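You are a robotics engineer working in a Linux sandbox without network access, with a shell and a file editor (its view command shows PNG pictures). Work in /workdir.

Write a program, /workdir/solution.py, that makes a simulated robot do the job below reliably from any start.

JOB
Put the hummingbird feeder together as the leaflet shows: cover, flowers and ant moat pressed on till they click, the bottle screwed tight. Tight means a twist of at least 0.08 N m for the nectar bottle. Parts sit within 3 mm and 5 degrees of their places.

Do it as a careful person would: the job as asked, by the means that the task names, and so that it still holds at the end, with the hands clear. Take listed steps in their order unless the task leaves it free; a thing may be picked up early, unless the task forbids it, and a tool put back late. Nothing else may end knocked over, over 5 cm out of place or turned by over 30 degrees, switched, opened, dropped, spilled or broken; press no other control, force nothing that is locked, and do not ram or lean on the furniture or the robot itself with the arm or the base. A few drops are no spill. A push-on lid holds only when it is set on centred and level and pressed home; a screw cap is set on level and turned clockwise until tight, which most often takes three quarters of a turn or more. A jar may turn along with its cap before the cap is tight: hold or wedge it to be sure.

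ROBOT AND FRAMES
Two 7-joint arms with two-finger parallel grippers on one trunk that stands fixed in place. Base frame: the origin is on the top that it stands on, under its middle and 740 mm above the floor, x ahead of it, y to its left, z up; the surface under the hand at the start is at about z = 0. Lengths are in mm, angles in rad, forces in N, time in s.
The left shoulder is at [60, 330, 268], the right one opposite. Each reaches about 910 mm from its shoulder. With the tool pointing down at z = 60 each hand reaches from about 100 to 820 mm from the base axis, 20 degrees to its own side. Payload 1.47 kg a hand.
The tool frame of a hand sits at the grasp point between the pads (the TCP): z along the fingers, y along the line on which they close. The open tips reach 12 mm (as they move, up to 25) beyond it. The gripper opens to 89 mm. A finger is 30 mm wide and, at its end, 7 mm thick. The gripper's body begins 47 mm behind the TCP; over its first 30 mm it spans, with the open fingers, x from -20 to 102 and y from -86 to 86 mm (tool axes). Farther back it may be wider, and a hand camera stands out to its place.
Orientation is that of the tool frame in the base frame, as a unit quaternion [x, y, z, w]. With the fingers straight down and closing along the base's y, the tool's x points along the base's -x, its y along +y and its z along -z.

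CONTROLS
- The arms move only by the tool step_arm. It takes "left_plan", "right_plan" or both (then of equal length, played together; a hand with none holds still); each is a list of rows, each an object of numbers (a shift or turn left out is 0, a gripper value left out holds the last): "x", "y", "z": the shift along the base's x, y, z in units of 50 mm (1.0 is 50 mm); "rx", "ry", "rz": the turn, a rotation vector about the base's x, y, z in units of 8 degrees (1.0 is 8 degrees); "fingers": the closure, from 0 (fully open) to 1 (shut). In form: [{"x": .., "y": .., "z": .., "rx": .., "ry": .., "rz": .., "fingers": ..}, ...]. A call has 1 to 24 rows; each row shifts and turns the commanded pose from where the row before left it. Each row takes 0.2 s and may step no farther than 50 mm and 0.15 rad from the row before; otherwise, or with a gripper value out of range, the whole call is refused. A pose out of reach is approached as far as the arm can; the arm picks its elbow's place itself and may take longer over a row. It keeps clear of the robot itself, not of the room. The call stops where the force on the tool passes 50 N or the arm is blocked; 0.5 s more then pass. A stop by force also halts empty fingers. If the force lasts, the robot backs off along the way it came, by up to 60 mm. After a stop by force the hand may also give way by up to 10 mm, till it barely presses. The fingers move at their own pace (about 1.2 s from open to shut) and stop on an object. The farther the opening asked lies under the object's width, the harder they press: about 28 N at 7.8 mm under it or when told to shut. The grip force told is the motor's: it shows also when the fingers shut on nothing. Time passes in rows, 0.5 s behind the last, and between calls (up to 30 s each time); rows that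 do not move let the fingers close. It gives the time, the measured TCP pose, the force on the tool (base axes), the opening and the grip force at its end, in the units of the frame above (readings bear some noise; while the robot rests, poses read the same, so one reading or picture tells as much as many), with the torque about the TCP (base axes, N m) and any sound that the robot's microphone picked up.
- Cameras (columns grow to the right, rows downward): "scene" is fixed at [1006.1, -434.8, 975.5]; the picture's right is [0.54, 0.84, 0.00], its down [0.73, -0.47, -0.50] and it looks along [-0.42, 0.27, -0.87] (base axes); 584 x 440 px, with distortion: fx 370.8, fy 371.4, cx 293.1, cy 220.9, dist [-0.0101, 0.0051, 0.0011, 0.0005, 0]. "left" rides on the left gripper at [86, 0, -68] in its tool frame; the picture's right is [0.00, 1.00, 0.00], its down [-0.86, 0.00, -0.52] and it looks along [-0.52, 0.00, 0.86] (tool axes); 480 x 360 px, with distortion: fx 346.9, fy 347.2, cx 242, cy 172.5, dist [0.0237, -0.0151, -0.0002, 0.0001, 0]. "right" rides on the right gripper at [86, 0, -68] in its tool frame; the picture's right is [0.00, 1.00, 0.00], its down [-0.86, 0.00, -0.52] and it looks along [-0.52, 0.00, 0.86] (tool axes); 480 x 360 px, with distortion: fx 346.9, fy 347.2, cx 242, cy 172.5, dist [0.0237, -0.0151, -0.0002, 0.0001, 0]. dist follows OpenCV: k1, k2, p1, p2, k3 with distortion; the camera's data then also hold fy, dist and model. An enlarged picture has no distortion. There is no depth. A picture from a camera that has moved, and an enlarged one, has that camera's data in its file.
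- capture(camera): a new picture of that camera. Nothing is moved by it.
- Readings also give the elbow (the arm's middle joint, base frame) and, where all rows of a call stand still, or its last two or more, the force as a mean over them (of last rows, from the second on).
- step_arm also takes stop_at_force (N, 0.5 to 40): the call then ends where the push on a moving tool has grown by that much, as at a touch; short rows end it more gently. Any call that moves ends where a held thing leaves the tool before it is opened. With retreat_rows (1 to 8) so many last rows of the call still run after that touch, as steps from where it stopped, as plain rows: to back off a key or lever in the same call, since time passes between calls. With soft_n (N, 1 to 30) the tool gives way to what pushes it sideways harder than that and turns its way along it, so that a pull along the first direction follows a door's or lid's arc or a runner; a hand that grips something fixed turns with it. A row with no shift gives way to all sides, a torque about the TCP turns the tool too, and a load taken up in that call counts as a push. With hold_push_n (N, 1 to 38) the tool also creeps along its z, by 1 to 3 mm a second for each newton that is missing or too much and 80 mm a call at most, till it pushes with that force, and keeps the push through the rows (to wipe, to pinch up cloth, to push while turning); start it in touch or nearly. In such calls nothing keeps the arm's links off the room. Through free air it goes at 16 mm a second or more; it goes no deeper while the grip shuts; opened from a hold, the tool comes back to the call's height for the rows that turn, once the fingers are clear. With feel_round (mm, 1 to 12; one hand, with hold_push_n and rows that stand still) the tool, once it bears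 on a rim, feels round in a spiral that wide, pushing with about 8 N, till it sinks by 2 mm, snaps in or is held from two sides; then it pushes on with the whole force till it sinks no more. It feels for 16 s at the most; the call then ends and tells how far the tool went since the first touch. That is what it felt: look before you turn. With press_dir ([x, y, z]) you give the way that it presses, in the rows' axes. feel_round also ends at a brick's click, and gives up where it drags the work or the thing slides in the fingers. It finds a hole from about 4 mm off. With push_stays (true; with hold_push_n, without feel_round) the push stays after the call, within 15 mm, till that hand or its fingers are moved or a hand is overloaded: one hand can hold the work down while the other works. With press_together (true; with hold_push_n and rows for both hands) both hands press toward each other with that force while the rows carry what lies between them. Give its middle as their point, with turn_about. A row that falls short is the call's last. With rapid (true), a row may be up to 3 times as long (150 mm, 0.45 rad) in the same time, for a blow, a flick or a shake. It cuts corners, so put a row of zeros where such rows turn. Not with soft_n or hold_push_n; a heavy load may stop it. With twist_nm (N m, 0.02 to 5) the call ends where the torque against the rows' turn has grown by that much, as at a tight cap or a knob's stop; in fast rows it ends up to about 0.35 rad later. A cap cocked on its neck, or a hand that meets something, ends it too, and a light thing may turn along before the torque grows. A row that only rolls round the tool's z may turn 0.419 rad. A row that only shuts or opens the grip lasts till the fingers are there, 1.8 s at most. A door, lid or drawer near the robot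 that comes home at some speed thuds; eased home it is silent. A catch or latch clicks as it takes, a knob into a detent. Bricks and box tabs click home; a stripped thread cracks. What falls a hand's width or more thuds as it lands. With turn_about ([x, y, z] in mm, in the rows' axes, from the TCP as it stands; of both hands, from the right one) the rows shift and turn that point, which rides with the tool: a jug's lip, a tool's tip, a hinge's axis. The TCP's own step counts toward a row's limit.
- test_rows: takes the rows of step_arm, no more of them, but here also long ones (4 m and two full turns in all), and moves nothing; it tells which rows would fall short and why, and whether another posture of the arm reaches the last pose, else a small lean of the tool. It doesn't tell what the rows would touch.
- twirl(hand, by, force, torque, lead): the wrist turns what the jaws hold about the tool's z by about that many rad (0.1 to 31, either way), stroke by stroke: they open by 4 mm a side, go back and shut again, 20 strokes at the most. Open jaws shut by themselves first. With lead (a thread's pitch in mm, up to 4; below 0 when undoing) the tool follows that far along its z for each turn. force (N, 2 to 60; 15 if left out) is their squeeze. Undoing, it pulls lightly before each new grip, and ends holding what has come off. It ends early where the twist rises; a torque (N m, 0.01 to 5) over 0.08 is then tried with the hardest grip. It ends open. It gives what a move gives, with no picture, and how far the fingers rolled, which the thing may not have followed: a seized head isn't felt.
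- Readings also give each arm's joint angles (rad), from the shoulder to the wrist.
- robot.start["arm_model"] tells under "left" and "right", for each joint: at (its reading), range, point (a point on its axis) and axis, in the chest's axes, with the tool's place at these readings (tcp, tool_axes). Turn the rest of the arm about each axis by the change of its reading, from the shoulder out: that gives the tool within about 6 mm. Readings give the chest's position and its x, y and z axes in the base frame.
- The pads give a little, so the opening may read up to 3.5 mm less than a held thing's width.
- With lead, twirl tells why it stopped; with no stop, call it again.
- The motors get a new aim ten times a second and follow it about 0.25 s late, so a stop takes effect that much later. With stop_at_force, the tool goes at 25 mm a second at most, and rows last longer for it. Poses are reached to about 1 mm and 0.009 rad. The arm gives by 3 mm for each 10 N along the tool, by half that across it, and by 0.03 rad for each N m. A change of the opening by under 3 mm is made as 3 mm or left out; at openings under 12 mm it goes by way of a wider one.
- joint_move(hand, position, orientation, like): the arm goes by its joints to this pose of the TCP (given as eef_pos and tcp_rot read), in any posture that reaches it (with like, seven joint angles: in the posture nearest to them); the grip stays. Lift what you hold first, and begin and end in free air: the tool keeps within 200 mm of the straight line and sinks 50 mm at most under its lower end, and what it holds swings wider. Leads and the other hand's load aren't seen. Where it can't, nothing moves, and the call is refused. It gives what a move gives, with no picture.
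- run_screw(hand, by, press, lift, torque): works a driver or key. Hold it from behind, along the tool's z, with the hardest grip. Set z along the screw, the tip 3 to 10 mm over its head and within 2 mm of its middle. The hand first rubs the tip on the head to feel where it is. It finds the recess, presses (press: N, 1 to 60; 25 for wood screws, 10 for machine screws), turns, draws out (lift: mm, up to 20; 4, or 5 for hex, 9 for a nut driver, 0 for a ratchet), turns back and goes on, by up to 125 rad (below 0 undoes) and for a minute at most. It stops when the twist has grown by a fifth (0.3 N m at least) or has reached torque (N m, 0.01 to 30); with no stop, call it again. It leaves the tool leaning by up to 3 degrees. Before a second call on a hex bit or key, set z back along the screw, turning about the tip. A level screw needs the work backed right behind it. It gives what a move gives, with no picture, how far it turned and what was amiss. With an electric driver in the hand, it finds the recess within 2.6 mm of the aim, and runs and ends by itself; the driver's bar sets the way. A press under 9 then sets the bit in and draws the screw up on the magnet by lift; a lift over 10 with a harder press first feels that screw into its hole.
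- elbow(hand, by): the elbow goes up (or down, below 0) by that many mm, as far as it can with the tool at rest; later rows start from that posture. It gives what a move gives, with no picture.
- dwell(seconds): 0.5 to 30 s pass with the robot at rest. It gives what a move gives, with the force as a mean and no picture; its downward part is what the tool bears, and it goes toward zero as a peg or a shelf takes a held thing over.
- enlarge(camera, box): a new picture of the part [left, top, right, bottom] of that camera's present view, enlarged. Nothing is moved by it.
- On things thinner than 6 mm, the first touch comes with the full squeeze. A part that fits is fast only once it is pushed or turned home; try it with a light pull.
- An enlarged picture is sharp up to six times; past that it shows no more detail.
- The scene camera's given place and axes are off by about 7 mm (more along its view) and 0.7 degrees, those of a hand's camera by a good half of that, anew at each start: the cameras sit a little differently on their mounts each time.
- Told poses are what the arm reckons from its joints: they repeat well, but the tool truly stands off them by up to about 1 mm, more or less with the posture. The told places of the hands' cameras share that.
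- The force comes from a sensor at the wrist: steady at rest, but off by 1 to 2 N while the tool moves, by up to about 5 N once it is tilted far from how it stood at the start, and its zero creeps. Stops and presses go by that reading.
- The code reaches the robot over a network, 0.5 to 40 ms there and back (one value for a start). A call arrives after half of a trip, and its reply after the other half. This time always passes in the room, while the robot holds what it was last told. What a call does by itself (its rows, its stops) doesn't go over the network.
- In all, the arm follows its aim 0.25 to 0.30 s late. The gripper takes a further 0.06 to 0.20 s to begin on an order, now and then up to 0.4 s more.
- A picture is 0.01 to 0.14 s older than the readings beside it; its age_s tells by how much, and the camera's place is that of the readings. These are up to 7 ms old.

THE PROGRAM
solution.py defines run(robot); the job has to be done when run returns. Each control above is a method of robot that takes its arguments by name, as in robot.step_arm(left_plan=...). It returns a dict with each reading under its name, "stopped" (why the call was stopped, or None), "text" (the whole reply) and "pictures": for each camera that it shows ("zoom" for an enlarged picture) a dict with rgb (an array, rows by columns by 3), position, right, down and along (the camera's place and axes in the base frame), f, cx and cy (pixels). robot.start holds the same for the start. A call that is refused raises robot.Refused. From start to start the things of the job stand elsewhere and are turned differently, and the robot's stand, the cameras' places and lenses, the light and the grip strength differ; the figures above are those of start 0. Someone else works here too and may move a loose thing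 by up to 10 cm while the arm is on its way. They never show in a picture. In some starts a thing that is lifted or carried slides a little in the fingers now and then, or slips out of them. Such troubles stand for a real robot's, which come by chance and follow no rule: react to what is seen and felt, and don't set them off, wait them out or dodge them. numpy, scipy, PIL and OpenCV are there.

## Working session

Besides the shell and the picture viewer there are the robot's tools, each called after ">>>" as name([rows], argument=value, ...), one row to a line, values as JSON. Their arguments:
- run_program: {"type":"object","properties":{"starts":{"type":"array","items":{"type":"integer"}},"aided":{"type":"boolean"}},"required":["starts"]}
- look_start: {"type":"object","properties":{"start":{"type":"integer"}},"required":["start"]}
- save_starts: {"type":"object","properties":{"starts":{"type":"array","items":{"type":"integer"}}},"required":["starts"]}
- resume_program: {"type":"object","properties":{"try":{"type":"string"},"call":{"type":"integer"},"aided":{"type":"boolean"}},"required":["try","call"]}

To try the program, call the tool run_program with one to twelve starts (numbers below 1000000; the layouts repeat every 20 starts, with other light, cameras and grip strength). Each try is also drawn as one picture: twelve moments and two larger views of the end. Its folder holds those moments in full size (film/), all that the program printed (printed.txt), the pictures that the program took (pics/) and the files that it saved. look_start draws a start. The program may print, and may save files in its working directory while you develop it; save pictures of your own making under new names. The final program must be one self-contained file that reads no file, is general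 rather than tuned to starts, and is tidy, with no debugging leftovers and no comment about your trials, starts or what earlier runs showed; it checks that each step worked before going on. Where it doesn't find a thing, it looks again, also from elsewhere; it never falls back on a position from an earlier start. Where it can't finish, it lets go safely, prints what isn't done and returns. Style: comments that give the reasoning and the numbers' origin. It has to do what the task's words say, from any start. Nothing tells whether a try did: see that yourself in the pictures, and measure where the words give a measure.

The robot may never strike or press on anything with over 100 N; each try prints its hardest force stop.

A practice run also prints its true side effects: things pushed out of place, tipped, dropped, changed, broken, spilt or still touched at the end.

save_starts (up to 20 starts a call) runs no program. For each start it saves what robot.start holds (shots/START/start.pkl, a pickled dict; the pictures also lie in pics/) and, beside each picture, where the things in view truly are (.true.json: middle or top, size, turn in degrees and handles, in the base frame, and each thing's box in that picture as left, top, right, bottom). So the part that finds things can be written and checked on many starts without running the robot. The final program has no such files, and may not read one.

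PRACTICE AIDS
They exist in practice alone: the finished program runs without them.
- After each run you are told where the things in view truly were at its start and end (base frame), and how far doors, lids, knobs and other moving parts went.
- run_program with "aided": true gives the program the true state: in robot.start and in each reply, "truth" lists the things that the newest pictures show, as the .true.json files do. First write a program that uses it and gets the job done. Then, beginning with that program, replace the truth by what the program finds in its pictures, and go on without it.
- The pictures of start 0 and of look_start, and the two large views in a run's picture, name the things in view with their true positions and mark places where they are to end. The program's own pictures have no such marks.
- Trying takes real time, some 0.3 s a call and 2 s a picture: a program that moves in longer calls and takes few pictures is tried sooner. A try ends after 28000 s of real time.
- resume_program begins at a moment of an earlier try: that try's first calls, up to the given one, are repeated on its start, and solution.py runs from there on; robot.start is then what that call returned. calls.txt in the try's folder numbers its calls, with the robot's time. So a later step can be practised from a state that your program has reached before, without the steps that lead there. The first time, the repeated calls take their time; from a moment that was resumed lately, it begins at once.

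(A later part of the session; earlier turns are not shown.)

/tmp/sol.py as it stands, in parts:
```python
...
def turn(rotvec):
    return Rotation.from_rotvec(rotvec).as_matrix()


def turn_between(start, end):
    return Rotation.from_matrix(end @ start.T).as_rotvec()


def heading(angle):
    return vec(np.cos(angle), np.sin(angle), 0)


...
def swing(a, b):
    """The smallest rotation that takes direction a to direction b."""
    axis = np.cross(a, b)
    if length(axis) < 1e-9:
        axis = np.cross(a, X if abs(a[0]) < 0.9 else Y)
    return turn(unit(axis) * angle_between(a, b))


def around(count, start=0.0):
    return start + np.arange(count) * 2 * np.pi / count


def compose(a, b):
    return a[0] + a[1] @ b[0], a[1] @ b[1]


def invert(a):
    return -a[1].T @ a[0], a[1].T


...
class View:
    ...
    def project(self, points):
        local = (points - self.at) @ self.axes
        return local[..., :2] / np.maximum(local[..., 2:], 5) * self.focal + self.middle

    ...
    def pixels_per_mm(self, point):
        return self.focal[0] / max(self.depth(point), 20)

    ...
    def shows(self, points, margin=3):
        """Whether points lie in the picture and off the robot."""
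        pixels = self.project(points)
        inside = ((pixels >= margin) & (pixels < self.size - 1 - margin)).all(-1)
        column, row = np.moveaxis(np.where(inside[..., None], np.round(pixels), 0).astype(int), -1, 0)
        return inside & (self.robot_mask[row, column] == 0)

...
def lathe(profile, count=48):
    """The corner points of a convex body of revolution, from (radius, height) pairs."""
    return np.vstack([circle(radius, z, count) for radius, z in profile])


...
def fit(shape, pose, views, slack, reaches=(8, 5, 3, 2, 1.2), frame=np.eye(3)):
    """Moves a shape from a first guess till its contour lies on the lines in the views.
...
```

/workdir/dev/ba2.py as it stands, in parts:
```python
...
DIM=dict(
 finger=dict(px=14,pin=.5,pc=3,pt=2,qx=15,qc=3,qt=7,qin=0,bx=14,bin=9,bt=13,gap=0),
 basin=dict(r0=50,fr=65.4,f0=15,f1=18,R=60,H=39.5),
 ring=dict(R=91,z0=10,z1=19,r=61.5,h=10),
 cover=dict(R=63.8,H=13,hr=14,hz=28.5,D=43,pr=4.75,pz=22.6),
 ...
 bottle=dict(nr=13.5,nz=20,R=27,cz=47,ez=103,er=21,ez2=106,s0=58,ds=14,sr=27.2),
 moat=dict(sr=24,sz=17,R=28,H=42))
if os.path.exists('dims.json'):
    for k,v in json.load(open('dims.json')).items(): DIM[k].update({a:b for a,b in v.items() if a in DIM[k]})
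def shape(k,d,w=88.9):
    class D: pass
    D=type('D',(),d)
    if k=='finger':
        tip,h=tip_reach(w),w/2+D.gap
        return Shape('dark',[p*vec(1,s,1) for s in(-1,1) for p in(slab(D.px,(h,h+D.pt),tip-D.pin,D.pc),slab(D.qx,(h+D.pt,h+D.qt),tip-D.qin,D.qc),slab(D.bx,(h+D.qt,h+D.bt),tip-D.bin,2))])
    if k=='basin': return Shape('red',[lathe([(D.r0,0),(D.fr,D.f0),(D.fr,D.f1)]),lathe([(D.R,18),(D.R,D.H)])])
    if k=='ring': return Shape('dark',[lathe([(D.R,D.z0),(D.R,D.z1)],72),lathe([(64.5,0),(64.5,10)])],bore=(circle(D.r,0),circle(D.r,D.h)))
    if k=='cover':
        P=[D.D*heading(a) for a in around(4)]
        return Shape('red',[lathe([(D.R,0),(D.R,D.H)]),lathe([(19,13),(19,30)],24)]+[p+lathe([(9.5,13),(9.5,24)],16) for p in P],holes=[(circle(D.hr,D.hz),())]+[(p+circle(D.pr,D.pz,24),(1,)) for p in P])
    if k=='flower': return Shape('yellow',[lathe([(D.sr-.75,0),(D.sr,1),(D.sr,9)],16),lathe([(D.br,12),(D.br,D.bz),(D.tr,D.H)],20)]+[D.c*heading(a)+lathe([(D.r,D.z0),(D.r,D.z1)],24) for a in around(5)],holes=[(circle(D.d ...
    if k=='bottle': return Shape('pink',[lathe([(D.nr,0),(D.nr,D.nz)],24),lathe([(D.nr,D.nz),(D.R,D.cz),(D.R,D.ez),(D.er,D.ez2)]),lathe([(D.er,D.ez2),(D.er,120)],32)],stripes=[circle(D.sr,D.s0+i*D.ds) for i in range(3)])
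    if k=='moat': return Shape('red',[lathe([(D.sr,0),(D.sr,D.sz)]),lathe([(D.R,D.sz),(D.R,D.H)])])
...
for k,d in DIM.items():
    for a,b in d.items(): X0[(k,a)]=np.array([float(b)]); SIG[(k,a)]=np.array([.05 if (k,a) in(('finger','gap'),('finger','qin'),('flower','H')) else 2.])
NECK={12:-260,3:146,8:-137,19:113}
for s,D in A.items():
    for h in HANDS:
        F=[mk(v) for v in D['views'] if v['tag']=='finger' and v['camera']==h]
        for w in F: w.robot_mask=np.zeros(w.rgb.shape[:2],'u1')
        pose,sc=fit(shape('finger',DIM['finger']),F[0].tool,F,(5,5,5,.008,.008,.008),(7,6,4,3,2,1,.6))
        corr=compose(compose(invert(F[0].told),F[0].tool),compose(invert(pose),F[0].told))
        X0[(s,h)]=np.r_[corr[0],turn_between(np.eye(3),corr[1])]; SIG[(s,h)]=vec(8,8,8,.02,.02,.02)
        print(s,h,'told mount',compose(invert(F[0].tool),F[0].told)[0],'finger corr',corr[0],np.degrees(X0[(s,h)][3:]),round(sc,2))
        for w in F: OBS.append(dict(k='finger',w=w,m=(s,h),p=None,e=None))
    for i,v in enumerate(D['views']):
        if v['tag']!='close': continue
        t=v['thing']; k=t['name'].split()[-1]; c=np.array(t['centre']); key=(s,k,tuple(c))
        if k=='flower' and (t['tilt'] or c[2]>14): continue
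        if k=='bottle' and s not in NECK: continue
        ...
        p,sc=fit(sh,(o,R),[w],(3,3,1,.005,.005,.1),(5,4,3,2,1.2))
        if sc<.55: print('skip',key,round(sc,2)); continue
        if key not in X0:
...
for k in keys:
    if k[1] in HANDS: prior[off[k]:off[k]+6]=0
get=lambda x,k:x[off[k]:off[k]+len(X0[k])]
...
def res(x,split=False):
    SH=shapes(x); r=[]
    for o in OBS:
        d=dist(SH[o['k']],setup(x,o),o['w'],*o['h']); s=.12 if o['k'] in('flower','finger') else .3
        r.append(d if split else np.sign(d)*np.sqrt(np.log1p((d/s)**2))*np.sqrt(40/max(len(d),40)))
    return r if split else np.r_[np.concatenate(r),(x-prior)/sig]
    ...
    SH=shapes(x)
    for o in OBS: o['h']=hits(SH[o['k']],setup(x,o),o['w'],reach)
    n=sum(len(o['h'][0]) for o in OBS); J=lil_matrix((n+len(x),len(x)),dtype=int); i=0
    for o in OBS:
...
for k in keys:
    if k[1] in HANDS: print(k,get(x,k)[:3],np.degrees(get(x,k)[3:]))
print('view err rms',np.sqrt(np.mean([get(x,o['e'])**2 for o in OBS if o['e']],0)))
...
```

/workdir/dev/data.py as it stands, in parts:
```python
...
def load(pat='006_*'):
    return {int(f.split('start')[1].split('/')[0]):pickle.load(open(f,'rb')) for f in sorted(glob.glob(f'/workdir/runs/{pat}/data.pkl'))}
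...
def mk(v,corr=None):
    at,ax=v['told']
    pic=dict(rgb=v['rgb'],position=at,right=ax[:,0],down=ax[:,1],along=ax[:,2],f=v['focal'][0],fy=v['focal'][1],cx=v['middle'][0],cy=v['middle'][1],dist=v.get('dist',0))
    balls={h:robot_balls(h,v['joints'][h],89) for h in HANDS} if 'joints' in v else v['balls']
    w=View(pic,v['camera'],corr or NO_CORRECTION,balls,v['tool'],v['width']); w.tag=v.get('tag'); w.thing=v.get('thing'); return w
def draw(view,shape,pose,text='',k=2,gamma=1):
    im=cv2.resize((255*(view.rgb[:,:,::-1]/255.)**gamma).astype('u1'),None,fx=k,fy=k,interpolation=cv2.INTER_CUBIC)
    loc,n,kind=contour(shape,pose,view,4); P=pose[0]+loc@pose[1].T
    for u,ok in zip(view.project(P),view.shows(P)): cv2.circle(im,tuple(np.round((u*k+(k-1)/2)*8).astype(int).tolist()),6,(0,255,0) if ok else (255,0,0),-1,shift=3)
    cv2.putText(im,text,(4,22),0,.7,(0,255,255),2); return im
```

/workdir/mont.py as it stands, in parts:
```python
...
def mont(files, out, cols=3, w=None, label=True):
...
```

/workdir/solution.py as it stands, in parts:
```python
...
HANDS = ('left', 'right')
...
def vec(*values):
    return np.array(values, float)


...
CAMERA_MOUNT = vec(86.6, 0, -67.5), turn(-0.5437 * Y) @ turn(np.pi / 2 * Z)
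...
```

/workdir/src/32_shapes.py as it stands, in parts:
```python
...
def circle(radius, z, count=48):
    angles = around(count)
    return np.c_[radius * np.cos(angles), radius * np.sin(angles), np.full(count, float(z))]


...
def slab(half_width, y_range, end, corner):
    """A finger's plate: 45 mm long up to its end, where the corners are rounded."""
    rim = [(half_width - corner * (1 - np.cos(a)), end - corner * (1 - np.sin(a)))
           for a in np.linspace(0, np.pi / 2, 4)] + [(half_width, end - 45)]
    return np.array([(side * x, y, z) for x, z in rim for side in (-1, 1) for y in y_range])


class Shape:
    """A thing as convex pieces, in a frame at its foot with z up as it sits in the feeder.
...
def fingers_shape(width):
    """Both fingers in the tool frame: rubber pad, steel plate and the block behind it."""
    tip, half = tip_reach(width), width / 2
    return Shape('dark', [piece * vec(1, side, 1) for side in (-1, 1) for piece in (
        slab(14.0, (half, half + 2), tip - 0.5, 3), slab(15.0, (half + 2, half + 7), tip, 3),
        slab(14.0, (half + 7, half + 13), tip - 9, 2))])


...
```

```bash
cd /workdir/dev && python3 - <<'EOF'
s=open('ba2.py').read()
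s=s.replace("ring=dict(R=91,z0=10,z1=19,r=61.5,h=10)","ring=dict(R=91.3,zc=15,a=1.6,b=4,c=2.3,r=61.5,h=10)")
s=s.replace("lathe([(D.R,D.z0),(D.R,D.z1)],72)","lathe([(D.R-D.c,D.zc-D.b),(D.R,D.zc-D.a),(D.R,D.zc+D.a),(D.R-D.c,D.zc+D.b)],72)")
s=s.replace("moat=dict(sr=24,sz=17,R=28,H=42)","moat=dict(sr=24,sz=13,R=28,H=35)")
s=s.replace("if sc<.55:","if sc<.3:").replace("print('skip',key,","print('skip',key[:2],")
s=s.replace("        for w in F: w.robot_mask=","        for w in F: w.tool=compose(w.told,invert(TM[h]))\n        for w in F: w.robot_mask=")
s=s.replace("    for h in HANDS:\n        F=","    TM={v['camera']:compose(invert(v['tool']),v['told']) for v in D['views'] if v['tag']=='start' and v['tool']}\n    for h in HANDS:\n        F=")
s=s.replace("compose(invert(F[0].tool),F[0].told)[0],","TM[h][0],np.degrees(turn_between(CAMERA_MOUNT[1],TM[h][1])),")
open('ba2.py','w').write(s)
import json; d=json.load(open('dims.json')); del d['moat'],d['ring']; json.dump(d,open('dims.json','w'))
EOF
python3 ba2.py '006_*' >/dev/null; python3 ba2.py '006_*'
```

```text
0 left told mount [ 86.8   0.1 -66.4] [-0.    0.03  0.04] finger corr [-0.92  1.1  -8.29] [0.38 0.21 0.14] 0.9
0 right told mount [ 86.3   -0.37 -68.5 ] [0.01 0.   0.  ] finger corr [ 1.18 -0.35  2.44] [ 0.06  0.13 -0.16] 0.82
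12 left told mount [ 86.9    0.03 -66.4 ] [ 0.04 -0.07  0.04] finger corr [ 2.53  4.9  -5.68] [ 0.65 -0.03  0.18] 0.99
12 right told mount [ 86.36   0.   -68.57] [ 0.06 -0.04  0.05] finger corr [-0.95  5.69  1.64] [ 0.3  -0.09 -0.03] 0.9
16 left told mount [ 86.47  -0.3  -66.37] [ 0.1  -0.02  0.1 ] finger corr [ -2.53  -0.01 -10.29] [ 0.17  0.27 -0.21] 0.91
16 right told mount [ 86.86  -0.1  -68.67] [0.06 0.01 0.07] finger corr [ 0.73 -1.23 -3.93] [0.42 0.08 0.1 ] 0.78
19 left told mount [ 86.7   -0.37 -66.2 ] [-0.02  0.02 -0.06] finger corr [ 0.87 -0.86 -5.43] [0.47 0.35 0.46] 0.91
19 right told mount [ 86.3   0.3 -68.4] [-0.01  0.03 -0.01] finger corr [-2.43  4.88 -2.83] [0.19 0.19 0.2 ] 0.91
3 left told mount [ 86.7   0.1 -66.6] [0.03 0.07 0.01] finger corr [ 2.04  2.39 -2.14] [ 0.34 -0.11 -0.28] 0.94
3 right told mount [ 86.    -0.13 -68.5 ] [0.02 0.09 0.12] finger corr [-1.94  5.25  0.46] [ 0.03 -0.26 -0.04] 0.8
skip (3, 'moat') 0.06
8 left told mount [ 86.8   0.2 -66.5] [-0.12 -0.04  0.05] finger corr [4.36 3.48 3.89] [ 0.15  0.12 -0.1 ] 0.81
8 right told mount [ 86.44  -0.4  -68.43] [-0.1  -0.07 -0.02] finger corr [  1.38  -1.12 -10.33] [ 0.68 -0.02 -0.04] 0.83
3 2482.4207668707663
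2 1497.5125255223254
1.2 1309.6903082729832
0.8 1192.933724857067
finger {'px': 14.67, 'pin': 3.98, 'pc': 3.22, 'pt': 3.48, 'qx': 14.07, 'qc': 5.2, 'qt': 8.04, 'qin': 0.06, 'bx': 6.72, 'bin': 12.35, 'bt': 14.32, 'gap': -0.33} medres 0.042
basin {'r0': 50.0, 'fr': 65.78, 'f0': 14.2, 'f1': 17.35, 'R': 60.64, 'H': 36.03} medres 0.146
ring {'R': 90.75, 'zc': 15.08, 'a': 0.39, 'b': 3.46, 'c': 3.42, 'r': 61.45, 'h': 12.33} medres 0.182
cover {'R': 64.27, 'H': 11.09, 'hr': 14.17, 'hz': 28.44, 'D': 43.29, 'pr': 4.93, 'pz': 22.45} medres 0.139
flower {'c': 8.49, 'r': 7.29, 'z0': 10.24, 'z1': 8.85, 'br': 7.35, 'bz': 21.26, 'tr': 4.97, 'H': 24.92, 'dr': 1.81, 'sr': 6.53} medres 0.054
bottle {'nr': 13.99, 'nz': 19.74, 'R': 27.32, 'cz': 40.27, 'ez': 103.39, 'er': 19.78, 'ez2': 109.91, 's0': 55.81, 'ds': 15.08, 'sr': 27.49} medres 0.09
moat {'sr': 24.5, 'sz': 15.86, 'R': 27.34, 'H': 36.06} medres 0.047
(0, 'left') [-0.72  3.23 -8.99] [1.4  0.14 0.21]
(0, 'right') [0.74 1.13 2.06] [ 0.79  0.32 -0.21]
(12, 'left') [ 3.02  7.44 -6.23] [ 1.91 -0.26  0.25]
(12, 'right') [-1.25  7.46  1.24] [1.17 0.07 0.02]
(16, 'left') [ -1.78   2.51 -11.18] [ 1.35 -0.   -0.08]
(16, 'right') [ 0.66  0.51 -4.48] [1.25 0.14 0.13]
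(19, 'left') [ 1.22  1.96 -6.38] [1.9  0.22 0.54]
(19, 'right') [-3.19  5.82 -2.82] [0.58 0.51 0.15]
(3, 'left') [ 2.18  4.65 -2.64] [ 1.5 -0.2 -0.3]
(3, 'right') [-1.8   6.5   0.33] [ 0.63 -0.34 -0.02]
(8, 'left') [2.48 5.79 3.16] [ 1.41  0.95 -0.31]
(8, 'right') [  1.02   0.2  -10.69] [ 1.25  0.15 -0.07]
view err rms [0.47 0.51 0.54]
```

View /workdir/v/a.png

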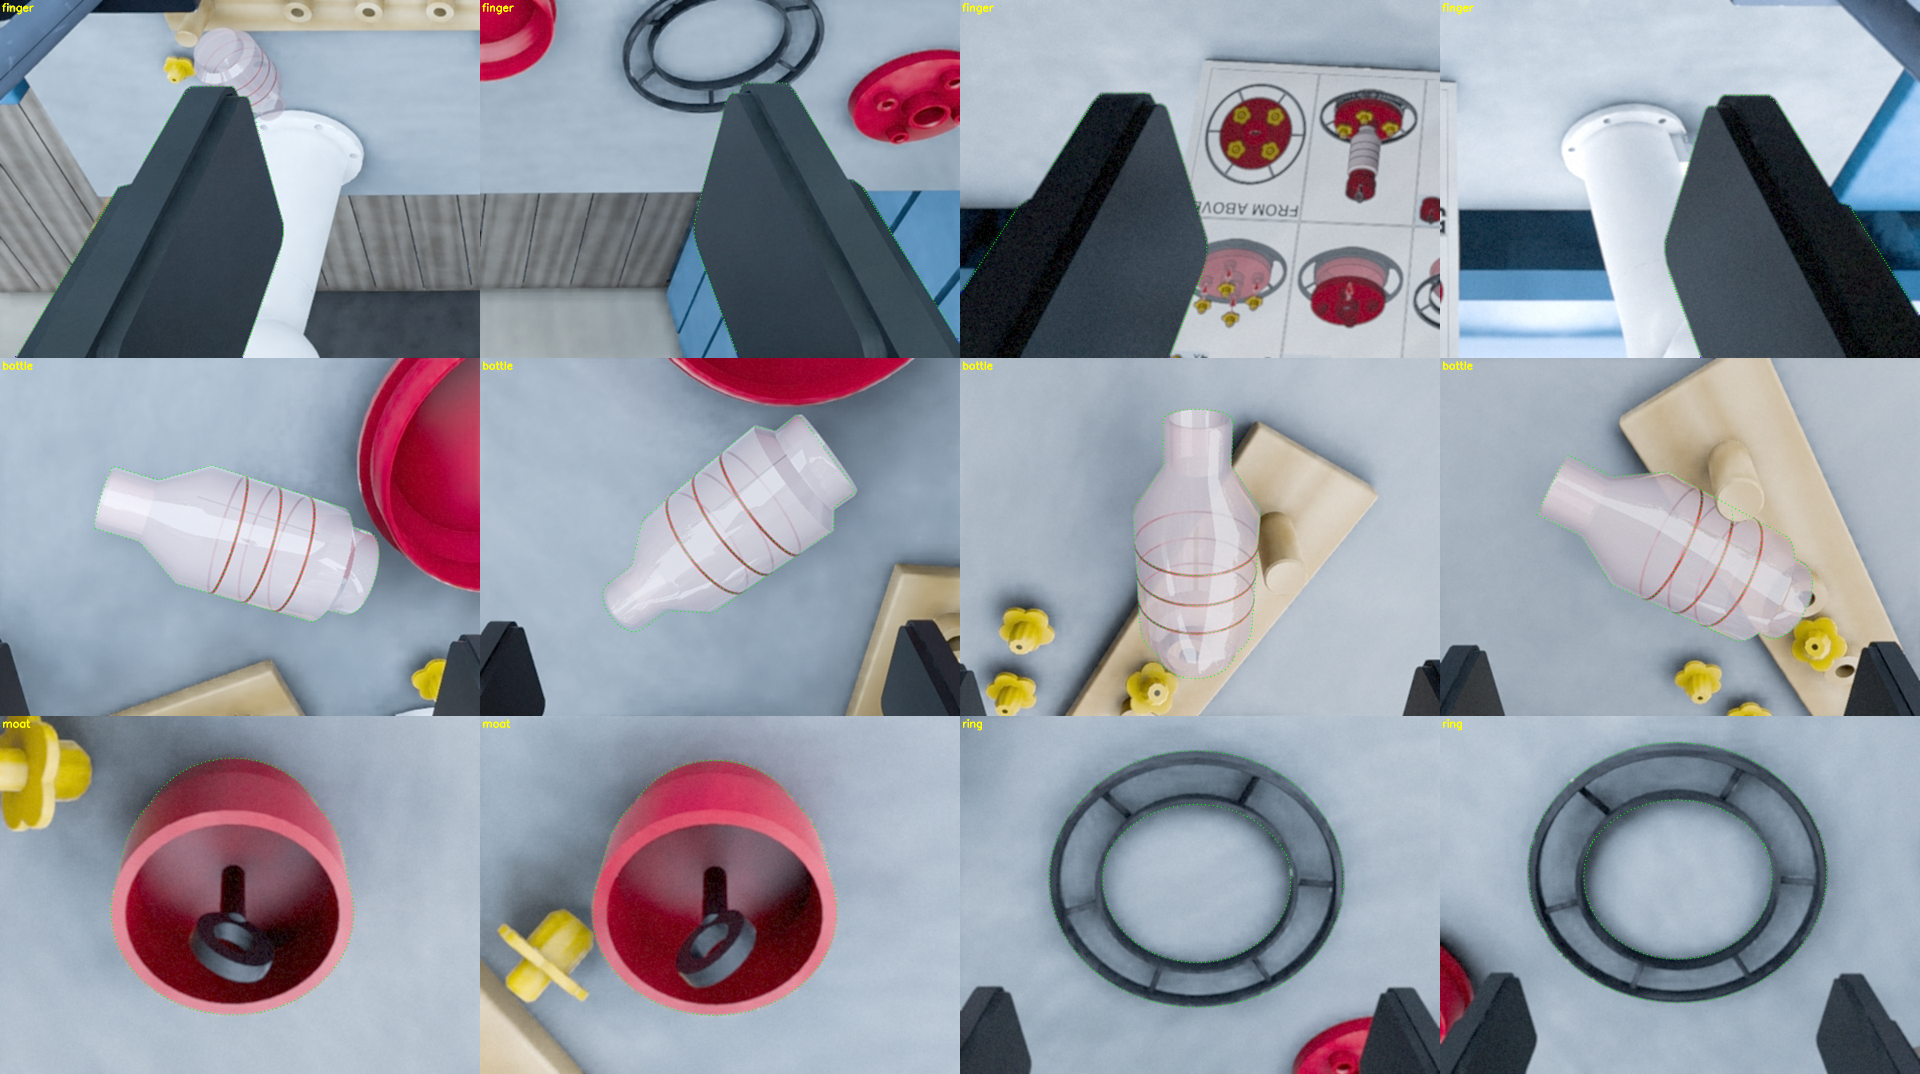

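```bash
cd /workdir/dev && python3 - <<'EOF'
s=open('ba2.py').read()
s=s.replace("bt=13,gap=0)","bt=13,gap=0,x0=0)")
s=s.replace("[p*vec(1,s,1) for s in(-1,1)","[p*vec(1,s,1)+D.x0*X for s in(-1,1)")
s=s.replace("in(('finger','gap'),('finger','qin'),('flower','H')) else 2.","in(('flower','sr'),('flower','H'),('flower','z0')) else 2.")
s=s.replace("SIG[(s,h)]=vec(8,8,8,.02,.02,.02)","SIG[(s,h)]=vec(3,3,3,.004,.004,.004)")
s=s.replace("""    for i,v in enumerate(D['views']):
        if v['tag']!='close': continue
        t=v['thing'];""","""    J=[(i,v,v['thing']) for i,v in enumerate(D['views']) if v['tag']=='close']
    J+=[(i,v,t) for i,v in enumerate(D['views']) if v['tag'] in('pairB','wide') for t in D['truth'] if t['name'].split()[-1] in('basin','cover')]
    for i,v,t in J:
        """)
s=s.replace("\n         k=t['name']","\n        k=t['name']")
s=s.replace("        if sc<.3:","        if v['tag']!='close' and (sc<.75 or not w.shows(o+sh.points).all()): continue\n        if sc<.3:")
s=s.replace("s=.12 if o['k'] in('flower','finger') else .3","s=(.12 if o['k'] in('flower','finger') else .3) if o['w'].tag in('close','finger') else 1.")
s=s.replace("np.sqrt(40/max(len(d),40))","np.sqrt(20/max(len(d),20))")
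s=s.replace("o['w'],reach)\n","o['w'],reach*(1 if o['w'].tag in('close','finger') else 3))\n")
s=s.replace("np.array([float(b)]); SIG","np.array([float(b)]); SIG")
open('ba2.py','w').write(s)
import json; d=json.load(open('dims.json')); del d['finger']; d['flower'].update(z0=9,z1=11,sr=4.65,H=24.7); json.dump(d,open('dims.json','w'))
EOF
for i in 1 2; do python3 ba2.py '006_*' >/dev/null; done; python3 ba2.py '006_*' | sed 's/told mount.*finger corr//'
```

```text
0 left  [-0.86 -1.3  -5.16] [0.09 0.17 0.13] 0.57
0 right  [ 1.12 -2.2   5.63] [ 0.03  0.16 -0.17] 0.79
12 left  [ 2.68  2.22 -2.45] [ 0.19 -0.07  0.18] 0.65
12 right  [-1.08  3.47  4.81] [ 0.06 -0.04 -0.02] 0.66
16 left  [-2.34 -2.08 -7.38] [ 0.07  0.17 -0.21] 0.69
16 right  [ 0.88 -3.72 -0.7 ] [0.08 0.04 0.12] 0.62
19 left  [ 0.96 -3.4  -2.2 ] [0.11 0.32 0.45] 0.6
19 right  [-2.49  2.61  0.32] [-0.07  0.2   0.2 ] 0.64
3 left  [ 2.15 -0.12  1.13] [-0.02 -0.15 -0.32] 0.65
3 right  [-1.84  3.35  3.6 ] [-0.04 -0.33 -0.02] 0.62
skip (3, 'moat') 0.05
8 left  [3.98 1.7  7.02] [ 0.18  0.31 -0.17] 0.63
8 right  [ 1.56 -4.04 -7.14] [ 0.15 -0.08 -0.02] 0.55
3 1099.9228325109925
2 899.6696457093667
1.2 803.5407935794653
0.8 759.5254783715043
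finger {'px': 14.93, 'pin': -1.79, 'pc': 2.8, 'pt': 1.99, 'qx': 15.92, 'qc': 3.31, 'qt': 7.21, 'qin': -2.98, 'bx': 19.61, 'bin': 13.11, 'bt': 8.51, 'gap': 0.87, 'x0': -2.28} medres 0.021
basin {'r0': 49.22, 'fr': 64.27, 'f0': 14.47, 'f1': 18.35, 'R': 58.49, 'H': 38.26} medres 0.247
ring {'R': 89.55, 'zc': 13.58, 'a': 2.24, 'b': 4.39, 'c': 3.42, 'r': 60.83, 'h': 10.95} medres 0.11
cover {'R': 62.7, 'H': 13.08, 'hr': 13.9, 'hz': 28.53, 'D': 42.68, 'pr': 4.79, 'pz': 22.91} medres 0.211
flower {'c': 8.33, 'r': 7.01, 'z0': 9.11, 'z1': 11.11, 'br': 7.2, 'bz': 21.29, 'tr': 4.95, 'H': 24.67, 'dr': 1.77, 'sr': 4.65} medres 0.047
bottle {'nr': 13.68, 'nz': 19.68, 'R': 26.89, 'cz': 39.92, 'ez': 102.24, 'er': 17.91, 'ez2': 109.68, 's0': 55.09, 'ds': 14.94, 'sr': 26.83} medres 0.091
moat {'sr': 23.74, 'sz': 15.78, 'R': 26.79, 'H': 35.7} medres 0.049
(0, 'left') [-0.68 -1.66 -4.98] [-0.11  0.12  0.18]
(0, 'right') [ 1.28 -2.63  5.83] [-0.21  0.11 -0.13]
(12, 'left') [ 2.74  2.41 -2.25] [ 0.29 -0.14  0.14]
(12, 'right') [-0.94  3.55  4.94] [ 0.07 -0.06  0.08]
(16, 'left') [-1.78 -2.55 -7.21] [-0.21 -0.   -0.03]
(16, 'right') [ 0.57 -3.9  -0.61] [-0.01  0.18  0.14]
(19, 'left') [ 0.84 -3.3  -2.15] [0.17 0.36 0.42]
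(19, 'right') [-3.02  2.4   0.65] [-0.2   0.42  0.19]
(3, 'left') [2.45 0.31 1.26] [ 0.19 -0.29 -0.26]
(3, 'right') [-1.88  2.96  3.95] [-0.28 -0.32 -0.01]
(8, 'left') [3.39 1.78 7.01] [ 0.23  0.62 -0.13]
(8, 'right') [ 1.07 -3.88 -7.15] [ 0.22  0.13 -0.04]
view err rms [0.36 0.33 0.28]
```

```bash
cd /workdir/dev && python3 - <<'EOF'
s=open('ba2.py').read()
s=s.replace("in(('flower','sr'),","in(('finger','gap'),('finger','x0'),('flower','sr'),")
s=s.replace("X0[(s,h)]=np.r_[corr[0],turn_between(np.eye(3),corr[1])]; SIG[(s,h)]=vec(3,3,3,.004,.004,.004)","X0[(s,h)]=np.r_[corr[0],turn_between(np.eye(3),corr[1]),0]; SIG[(s,h)]=vec(3,3,4,.004,.004,.004,1)")
s=s.replace("m[3:]","m[3:6]").replace("X0[(s,h)][3:]","X0[(s,h)][3:6]").replace("get(x,k)[3:])","get(x,k)[3:6]),get(x,k)[6:]").replace("off[k]+6]=0","off[k]+7]=0")
s=s.replace("        r.append(d if split","        if o['w'].tag in('pairB','wide'): d=d-np.where(o['h'][1]==0,1,-1)*get(x,o['m'])[6]/o['w'].pixels_per_mm(BASE[o['p']][0])\n        r.append(d if split")
open('ba2.py','w').write(s)
import json; d=json.load(open('dims.json')); d['finger']=dict(px=14.63,pin=-.2,pc=2.8,pt=2,qx=15.6,qc=3.3,qt=7.1,qin=-1.3,bx=15,bin=11,bt=11,gap=0,x0=0); json.dump(d,open('dims.json','w'))
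EOF
for i in 1 2; do python3 ba2.py '006_*' |grep -E "^(finger|cover)"; done; python3 ba2.py '006_*' | sed 's/told mount.*finger corr//'
```

```text
finger {'px': 14.63, 'pin': 0.56, 'pc': 2.76, 'pt': 1.84, 'qx': 15.9, 'qc': 3.51, 'qt': 6.85, 'qin': -0.46, 'bx': 7.54, 'bin': 9.5, 'bt': 14.08, 'gap': -0.02, 'x0': -0.01} medres 0.021
cover {'R': 63.01, 'H': 13.08, 'hr': 13.95, 'hz': 28.54, 'D': 42.87, 'pr': 4.8, 'pz': 22.92} medres 0.22
finger {'px': 14.59, 'pin': 0.72, 'pc': 2.62, 'pt': 1.87, 'qx': 15.81, 'qc': 3.29, 'qt': 6.95, 'qin': -0.31, 'bx': 7.13, 'bin': 9.33, 'bt': 14.41, 'gap': -0.02, 'x0': -0.01} medres 0.022
cover {'R': 63.07, 'H': 13.02, 'hr': 13.96, 'hz': 28.54, 'D': 42.9, 'pr': 4.8, 'pz': 22.89} medres 0.217
0 left  [-1.15 -1.49 -5.98] [-0.01  0.29  0.1 ] 0.9
0 right  [ 1.2  -2.27  4.56] [-0.01  0.12 -0.16] 0.82
12 left  [ 2.51  2.53 -3.47] [ 0.38 -0.02  0.18] 1.0
12 right  [-1.03  3.6   3.75] [ 0.19 -0.05 -0.02] 0.9
16 left  [-2.63 -2.3  -8.13] [-0.06  0.3  -0.23] 0.9
16 right  [ 0.89 -3.66 -1.64] [0.08 0.03 0.12] 0.78
19 left  [ 0.8  -3.56 -3.07] [-0.01  0.39  0.45] 0.9
19 right  [-2.48  2.54 -0.64] [-0.06  0.21  0.2 ] 0.87
3 left  [ 2.02 -0.02  0.11] [ 0.03 -0.11 -0.3 ] 0.95
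3 right  [-1.71  3.3   2.54] [-0.01 -0.37 -0.02] 0.8
skip (3, 'moat') 0.05
8 left  [3.78 1.79 5.88] [ 0.24  0.37 -0.17] 0.8
8 right  [ 1.52 -3.74 -8.02] [ 0.27 -0.07 -0.03] 0.83
3 938.080238600629
2 794.4209854151655
1.2 733.739147286778
0.8 707.5683879822502
finger {'px': 14.59, 'pin': 0.72, 'pc': 2.63, 'pt': 1.88, 'qx': 15.79, 'qc': 3.3, 'qt': 6.96, 'qin': -0.33, 'bx': 7.06, 'bin': 9.24, 'bt': 14.46, 'gap': -0.02, 'x0': -0.01} medres 0.023
basin {'r0': 49.22, 'fr': 64.65, 'f0': 14.07, 'f1': 18.41, 'R': 58.84, 'H': 38.43} medres 0.229
ring {'R': 89.94, 'zc': 13.66, 'a': 2.19, 'b': 4.49, 'c': 2.36, 'r': 61.09, 'h': 10.99} medres 0.107
cover {'R': 63.07, 'H': 13.03, 'hr': 13.96, 'hz': 28.55, 'D': 42.9, 'pr': 4.8, 'pz': 22.9} medres 0.217
flower {'c': 8.39, 'r': 7.06, 'z0': 9.13, 'z1': 11.12, 'br': 7.27, 'bz': 21.31, 'tr': 5.0, 'H': 24.74, 'dr': 1.78, 'sr': 4.65} medres 0.047
bottle {'nr': 13.75, 'nz': 19.64, 'R': 27.02, 'cz': 40.07, 'ez': 102.7, 'er': 18.68, 'ez2': 108.9, 's0': 55.24, 'ds': 15.0, 'sr': 27.08} medres 0.081
moat {'sr': 23.89, 'sz': 15.81, 'R': 26.94, 'H': 35.85} medres 0.046
(0, 'left') [-0.66 -1.61 -6.01] [-0.1   0.12  0.21] [-0.47]
(0, 'right') [ 1.24 -2.61  4.65] [-0.21  0.11 -0.14] [-0.51]
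(12, 'left') [ 2.74  2.35 -3.25] [ 0.27 -0.16  0.19] [-0.44]
(12, 'right') [-0.92  3.4   3.83] [ 0.03 -0.05  0.08] [-0.14]
(16, 'left') [-1.54 -2.6  -8.14] [-0.26 -0.09 -0.03] [-0.63]
(16, 'right') [ 0.55 -3.85 -1.63] [-0.03  0.19  0.12] [-0.51]
(19, 'left') [ 0.75 -3.3  -3.21] [0.15 0.39 0.41] [-0.52]
(19, 'right') [-2.92  2.32 -0.43] [-0.21  0.4   0.18] [-0.26]
(3, 'left') [2.36 0.29 0.13] [ 0.19 -0.27 -0.25] [0.38]
(3, 'right') [-1.83  2.81  2.81] [-0.3  -0.32 -0.02] [-0.21]
(8, 'left') [3.33 1.75 5.81] [ 0.23  0.62 -0.12] [-0.07]
(8, 'right') [ 1.04 -3.79 -8.06] [ 0.24  0.15 -0.06] [-0.06]
view err rms [0.36 0.34 0.26]
```

```bash
cd /workdir && python3 - <<'EOF'
s=open('src/32_shapes.py').read()
s=s[:s.index("        slab(14.0, (half, half + 2)")]+'''        slab(14.6, (half, half + 1.9), tip - 0.7, 2.6), slab(15.8, (half + 1.9, half + 7), tip + 0.3, 3.3),
        slab(7.1, (half + 7, half + 14.4), tip - 9.2, 2))])


# All sizes were measured by fitting these shapes to close-ups from many sides.
PORTS = [42.9 * heading(a) for a in around(4)]
PETALS = [8.4 * heading(a) for a in around(5)]
BASIN = Shape('red', [lathe([(49, 0), (64.7, 14), (64.7, 18.4)]), lathe([(58.85, 18), (58.85, 38.4)])])
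RING = Shape('dark', [lathe([(87.6, 9.2), (90, 11.5), (90, 15.9), (87.6, 18.2)], 72),
                      lathe([(64.5, 0), (64.5, 11)])], bore=(circle(61.1, 0), circle(61.1, 11)))
COVER = Shape('red', [lathe([(63.05, 0), (63.05, 13)]), lathe([(19, 13), (19, 30)], 24)]
              + [port + lathe([(9.5, 13), (9.5, 24)], 16) for port in PORTS],
              holes=[(circle(13.95, 28.55), ())] + [(port + circle(4.8, 22.9, 24), (1,)) for port in PORTS])
FLOWER = Shape('yellow', [lathe([(3.9, 0), (4.65, 1), (4.65, 9)], 16),
                          lathe([(7.25, 11), (7.25, 21.3), (5, 24.7)], 20)]
               + [petal + lathe([(7.05, 9.1), (7.05, 11.1)], 24) for petal in PETALS],
               holes=[(circle(1.78, 24.7, 16), ())])
BOTTLE = Shape('pink', [lathe([(13.75, 0), (13.75, 20)], 24),
                        lathe([(13.75, 20), (27, 40), (27, 102.7), (19, 109)]),
                        lathe([(19, 109), (19, 120)], 32)],
               stripes=[circle(27.1, z) for z in (55.2, 70.2, 85.2)])
MOAT = Shape('red', [lathe([(23.9, 0), (23.9, 15.8)]), lathe([(26.95, 15.8), (26.95, 35.9)])])
'''
open('src/32_shapes.py','w').write(s)
EOF
cd dev && cat > t.py <<'EOF'
from data import *
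A=load(); M=pickle.load(open('mounts.pkl','rb')); ims=[]
NECK={12:-260,3:146,8:-137,19:113}
for s in (12,3,8):
  for v in A[s]['views']:
    if v['tag']!='close' or 'bottle' not in v['thing']['name']: continue
    m=M[s,v['camera']]; w=mk(v,(m[:3],turn(m[3:6]))); c=np.array(v['thing']['centre']); R=swing(Z,-heading(np.radians(NECK[s])))
    pose,sc=fit(BOTTLE,(c-R@BOTTLE.centre,R),[w],(10,10,10,.1,.1,.1))
    print(s,pose[0]+pose[1]@BOTTLE.centre-c,pose[1][:,2],round(sc,2)); im=draw(w,BOTTLE,pose,k=4); u=(w.project(pose[0]+pose[1]@(105*Z))*4).astype(int)
    ims.append(np.pad(im,((400,400),(400,400),(0,0)))[u[1]:u[1]+800,u[0]:u[0]+800])
mont(ims,'/workdir/v/a.png',3,600)
EOF
python3 t.py
```

```text
12 [-0.42 -0.45 -0.35] [ 0.17 -0.98 -0.01] 0.96
12 [-0.8  -0.22 -1.38] [ 0.18 -0.98  0.  ] 0.91
3 [-0.66 -0.09  0.18] [ 0.83 -0.55 -0.01] 0.92
3 [ 0.02 -0.05 -0.28] [ 0.83 -0.56 -0.  ] 0.98
8 [ 0.48  1.67 -0.04] [ 0.73  0.68 -0.  ] 0.96
8 [-0.43  1.29 -0.39] [ 0.74  0.68 -0.  ] 0.93
```

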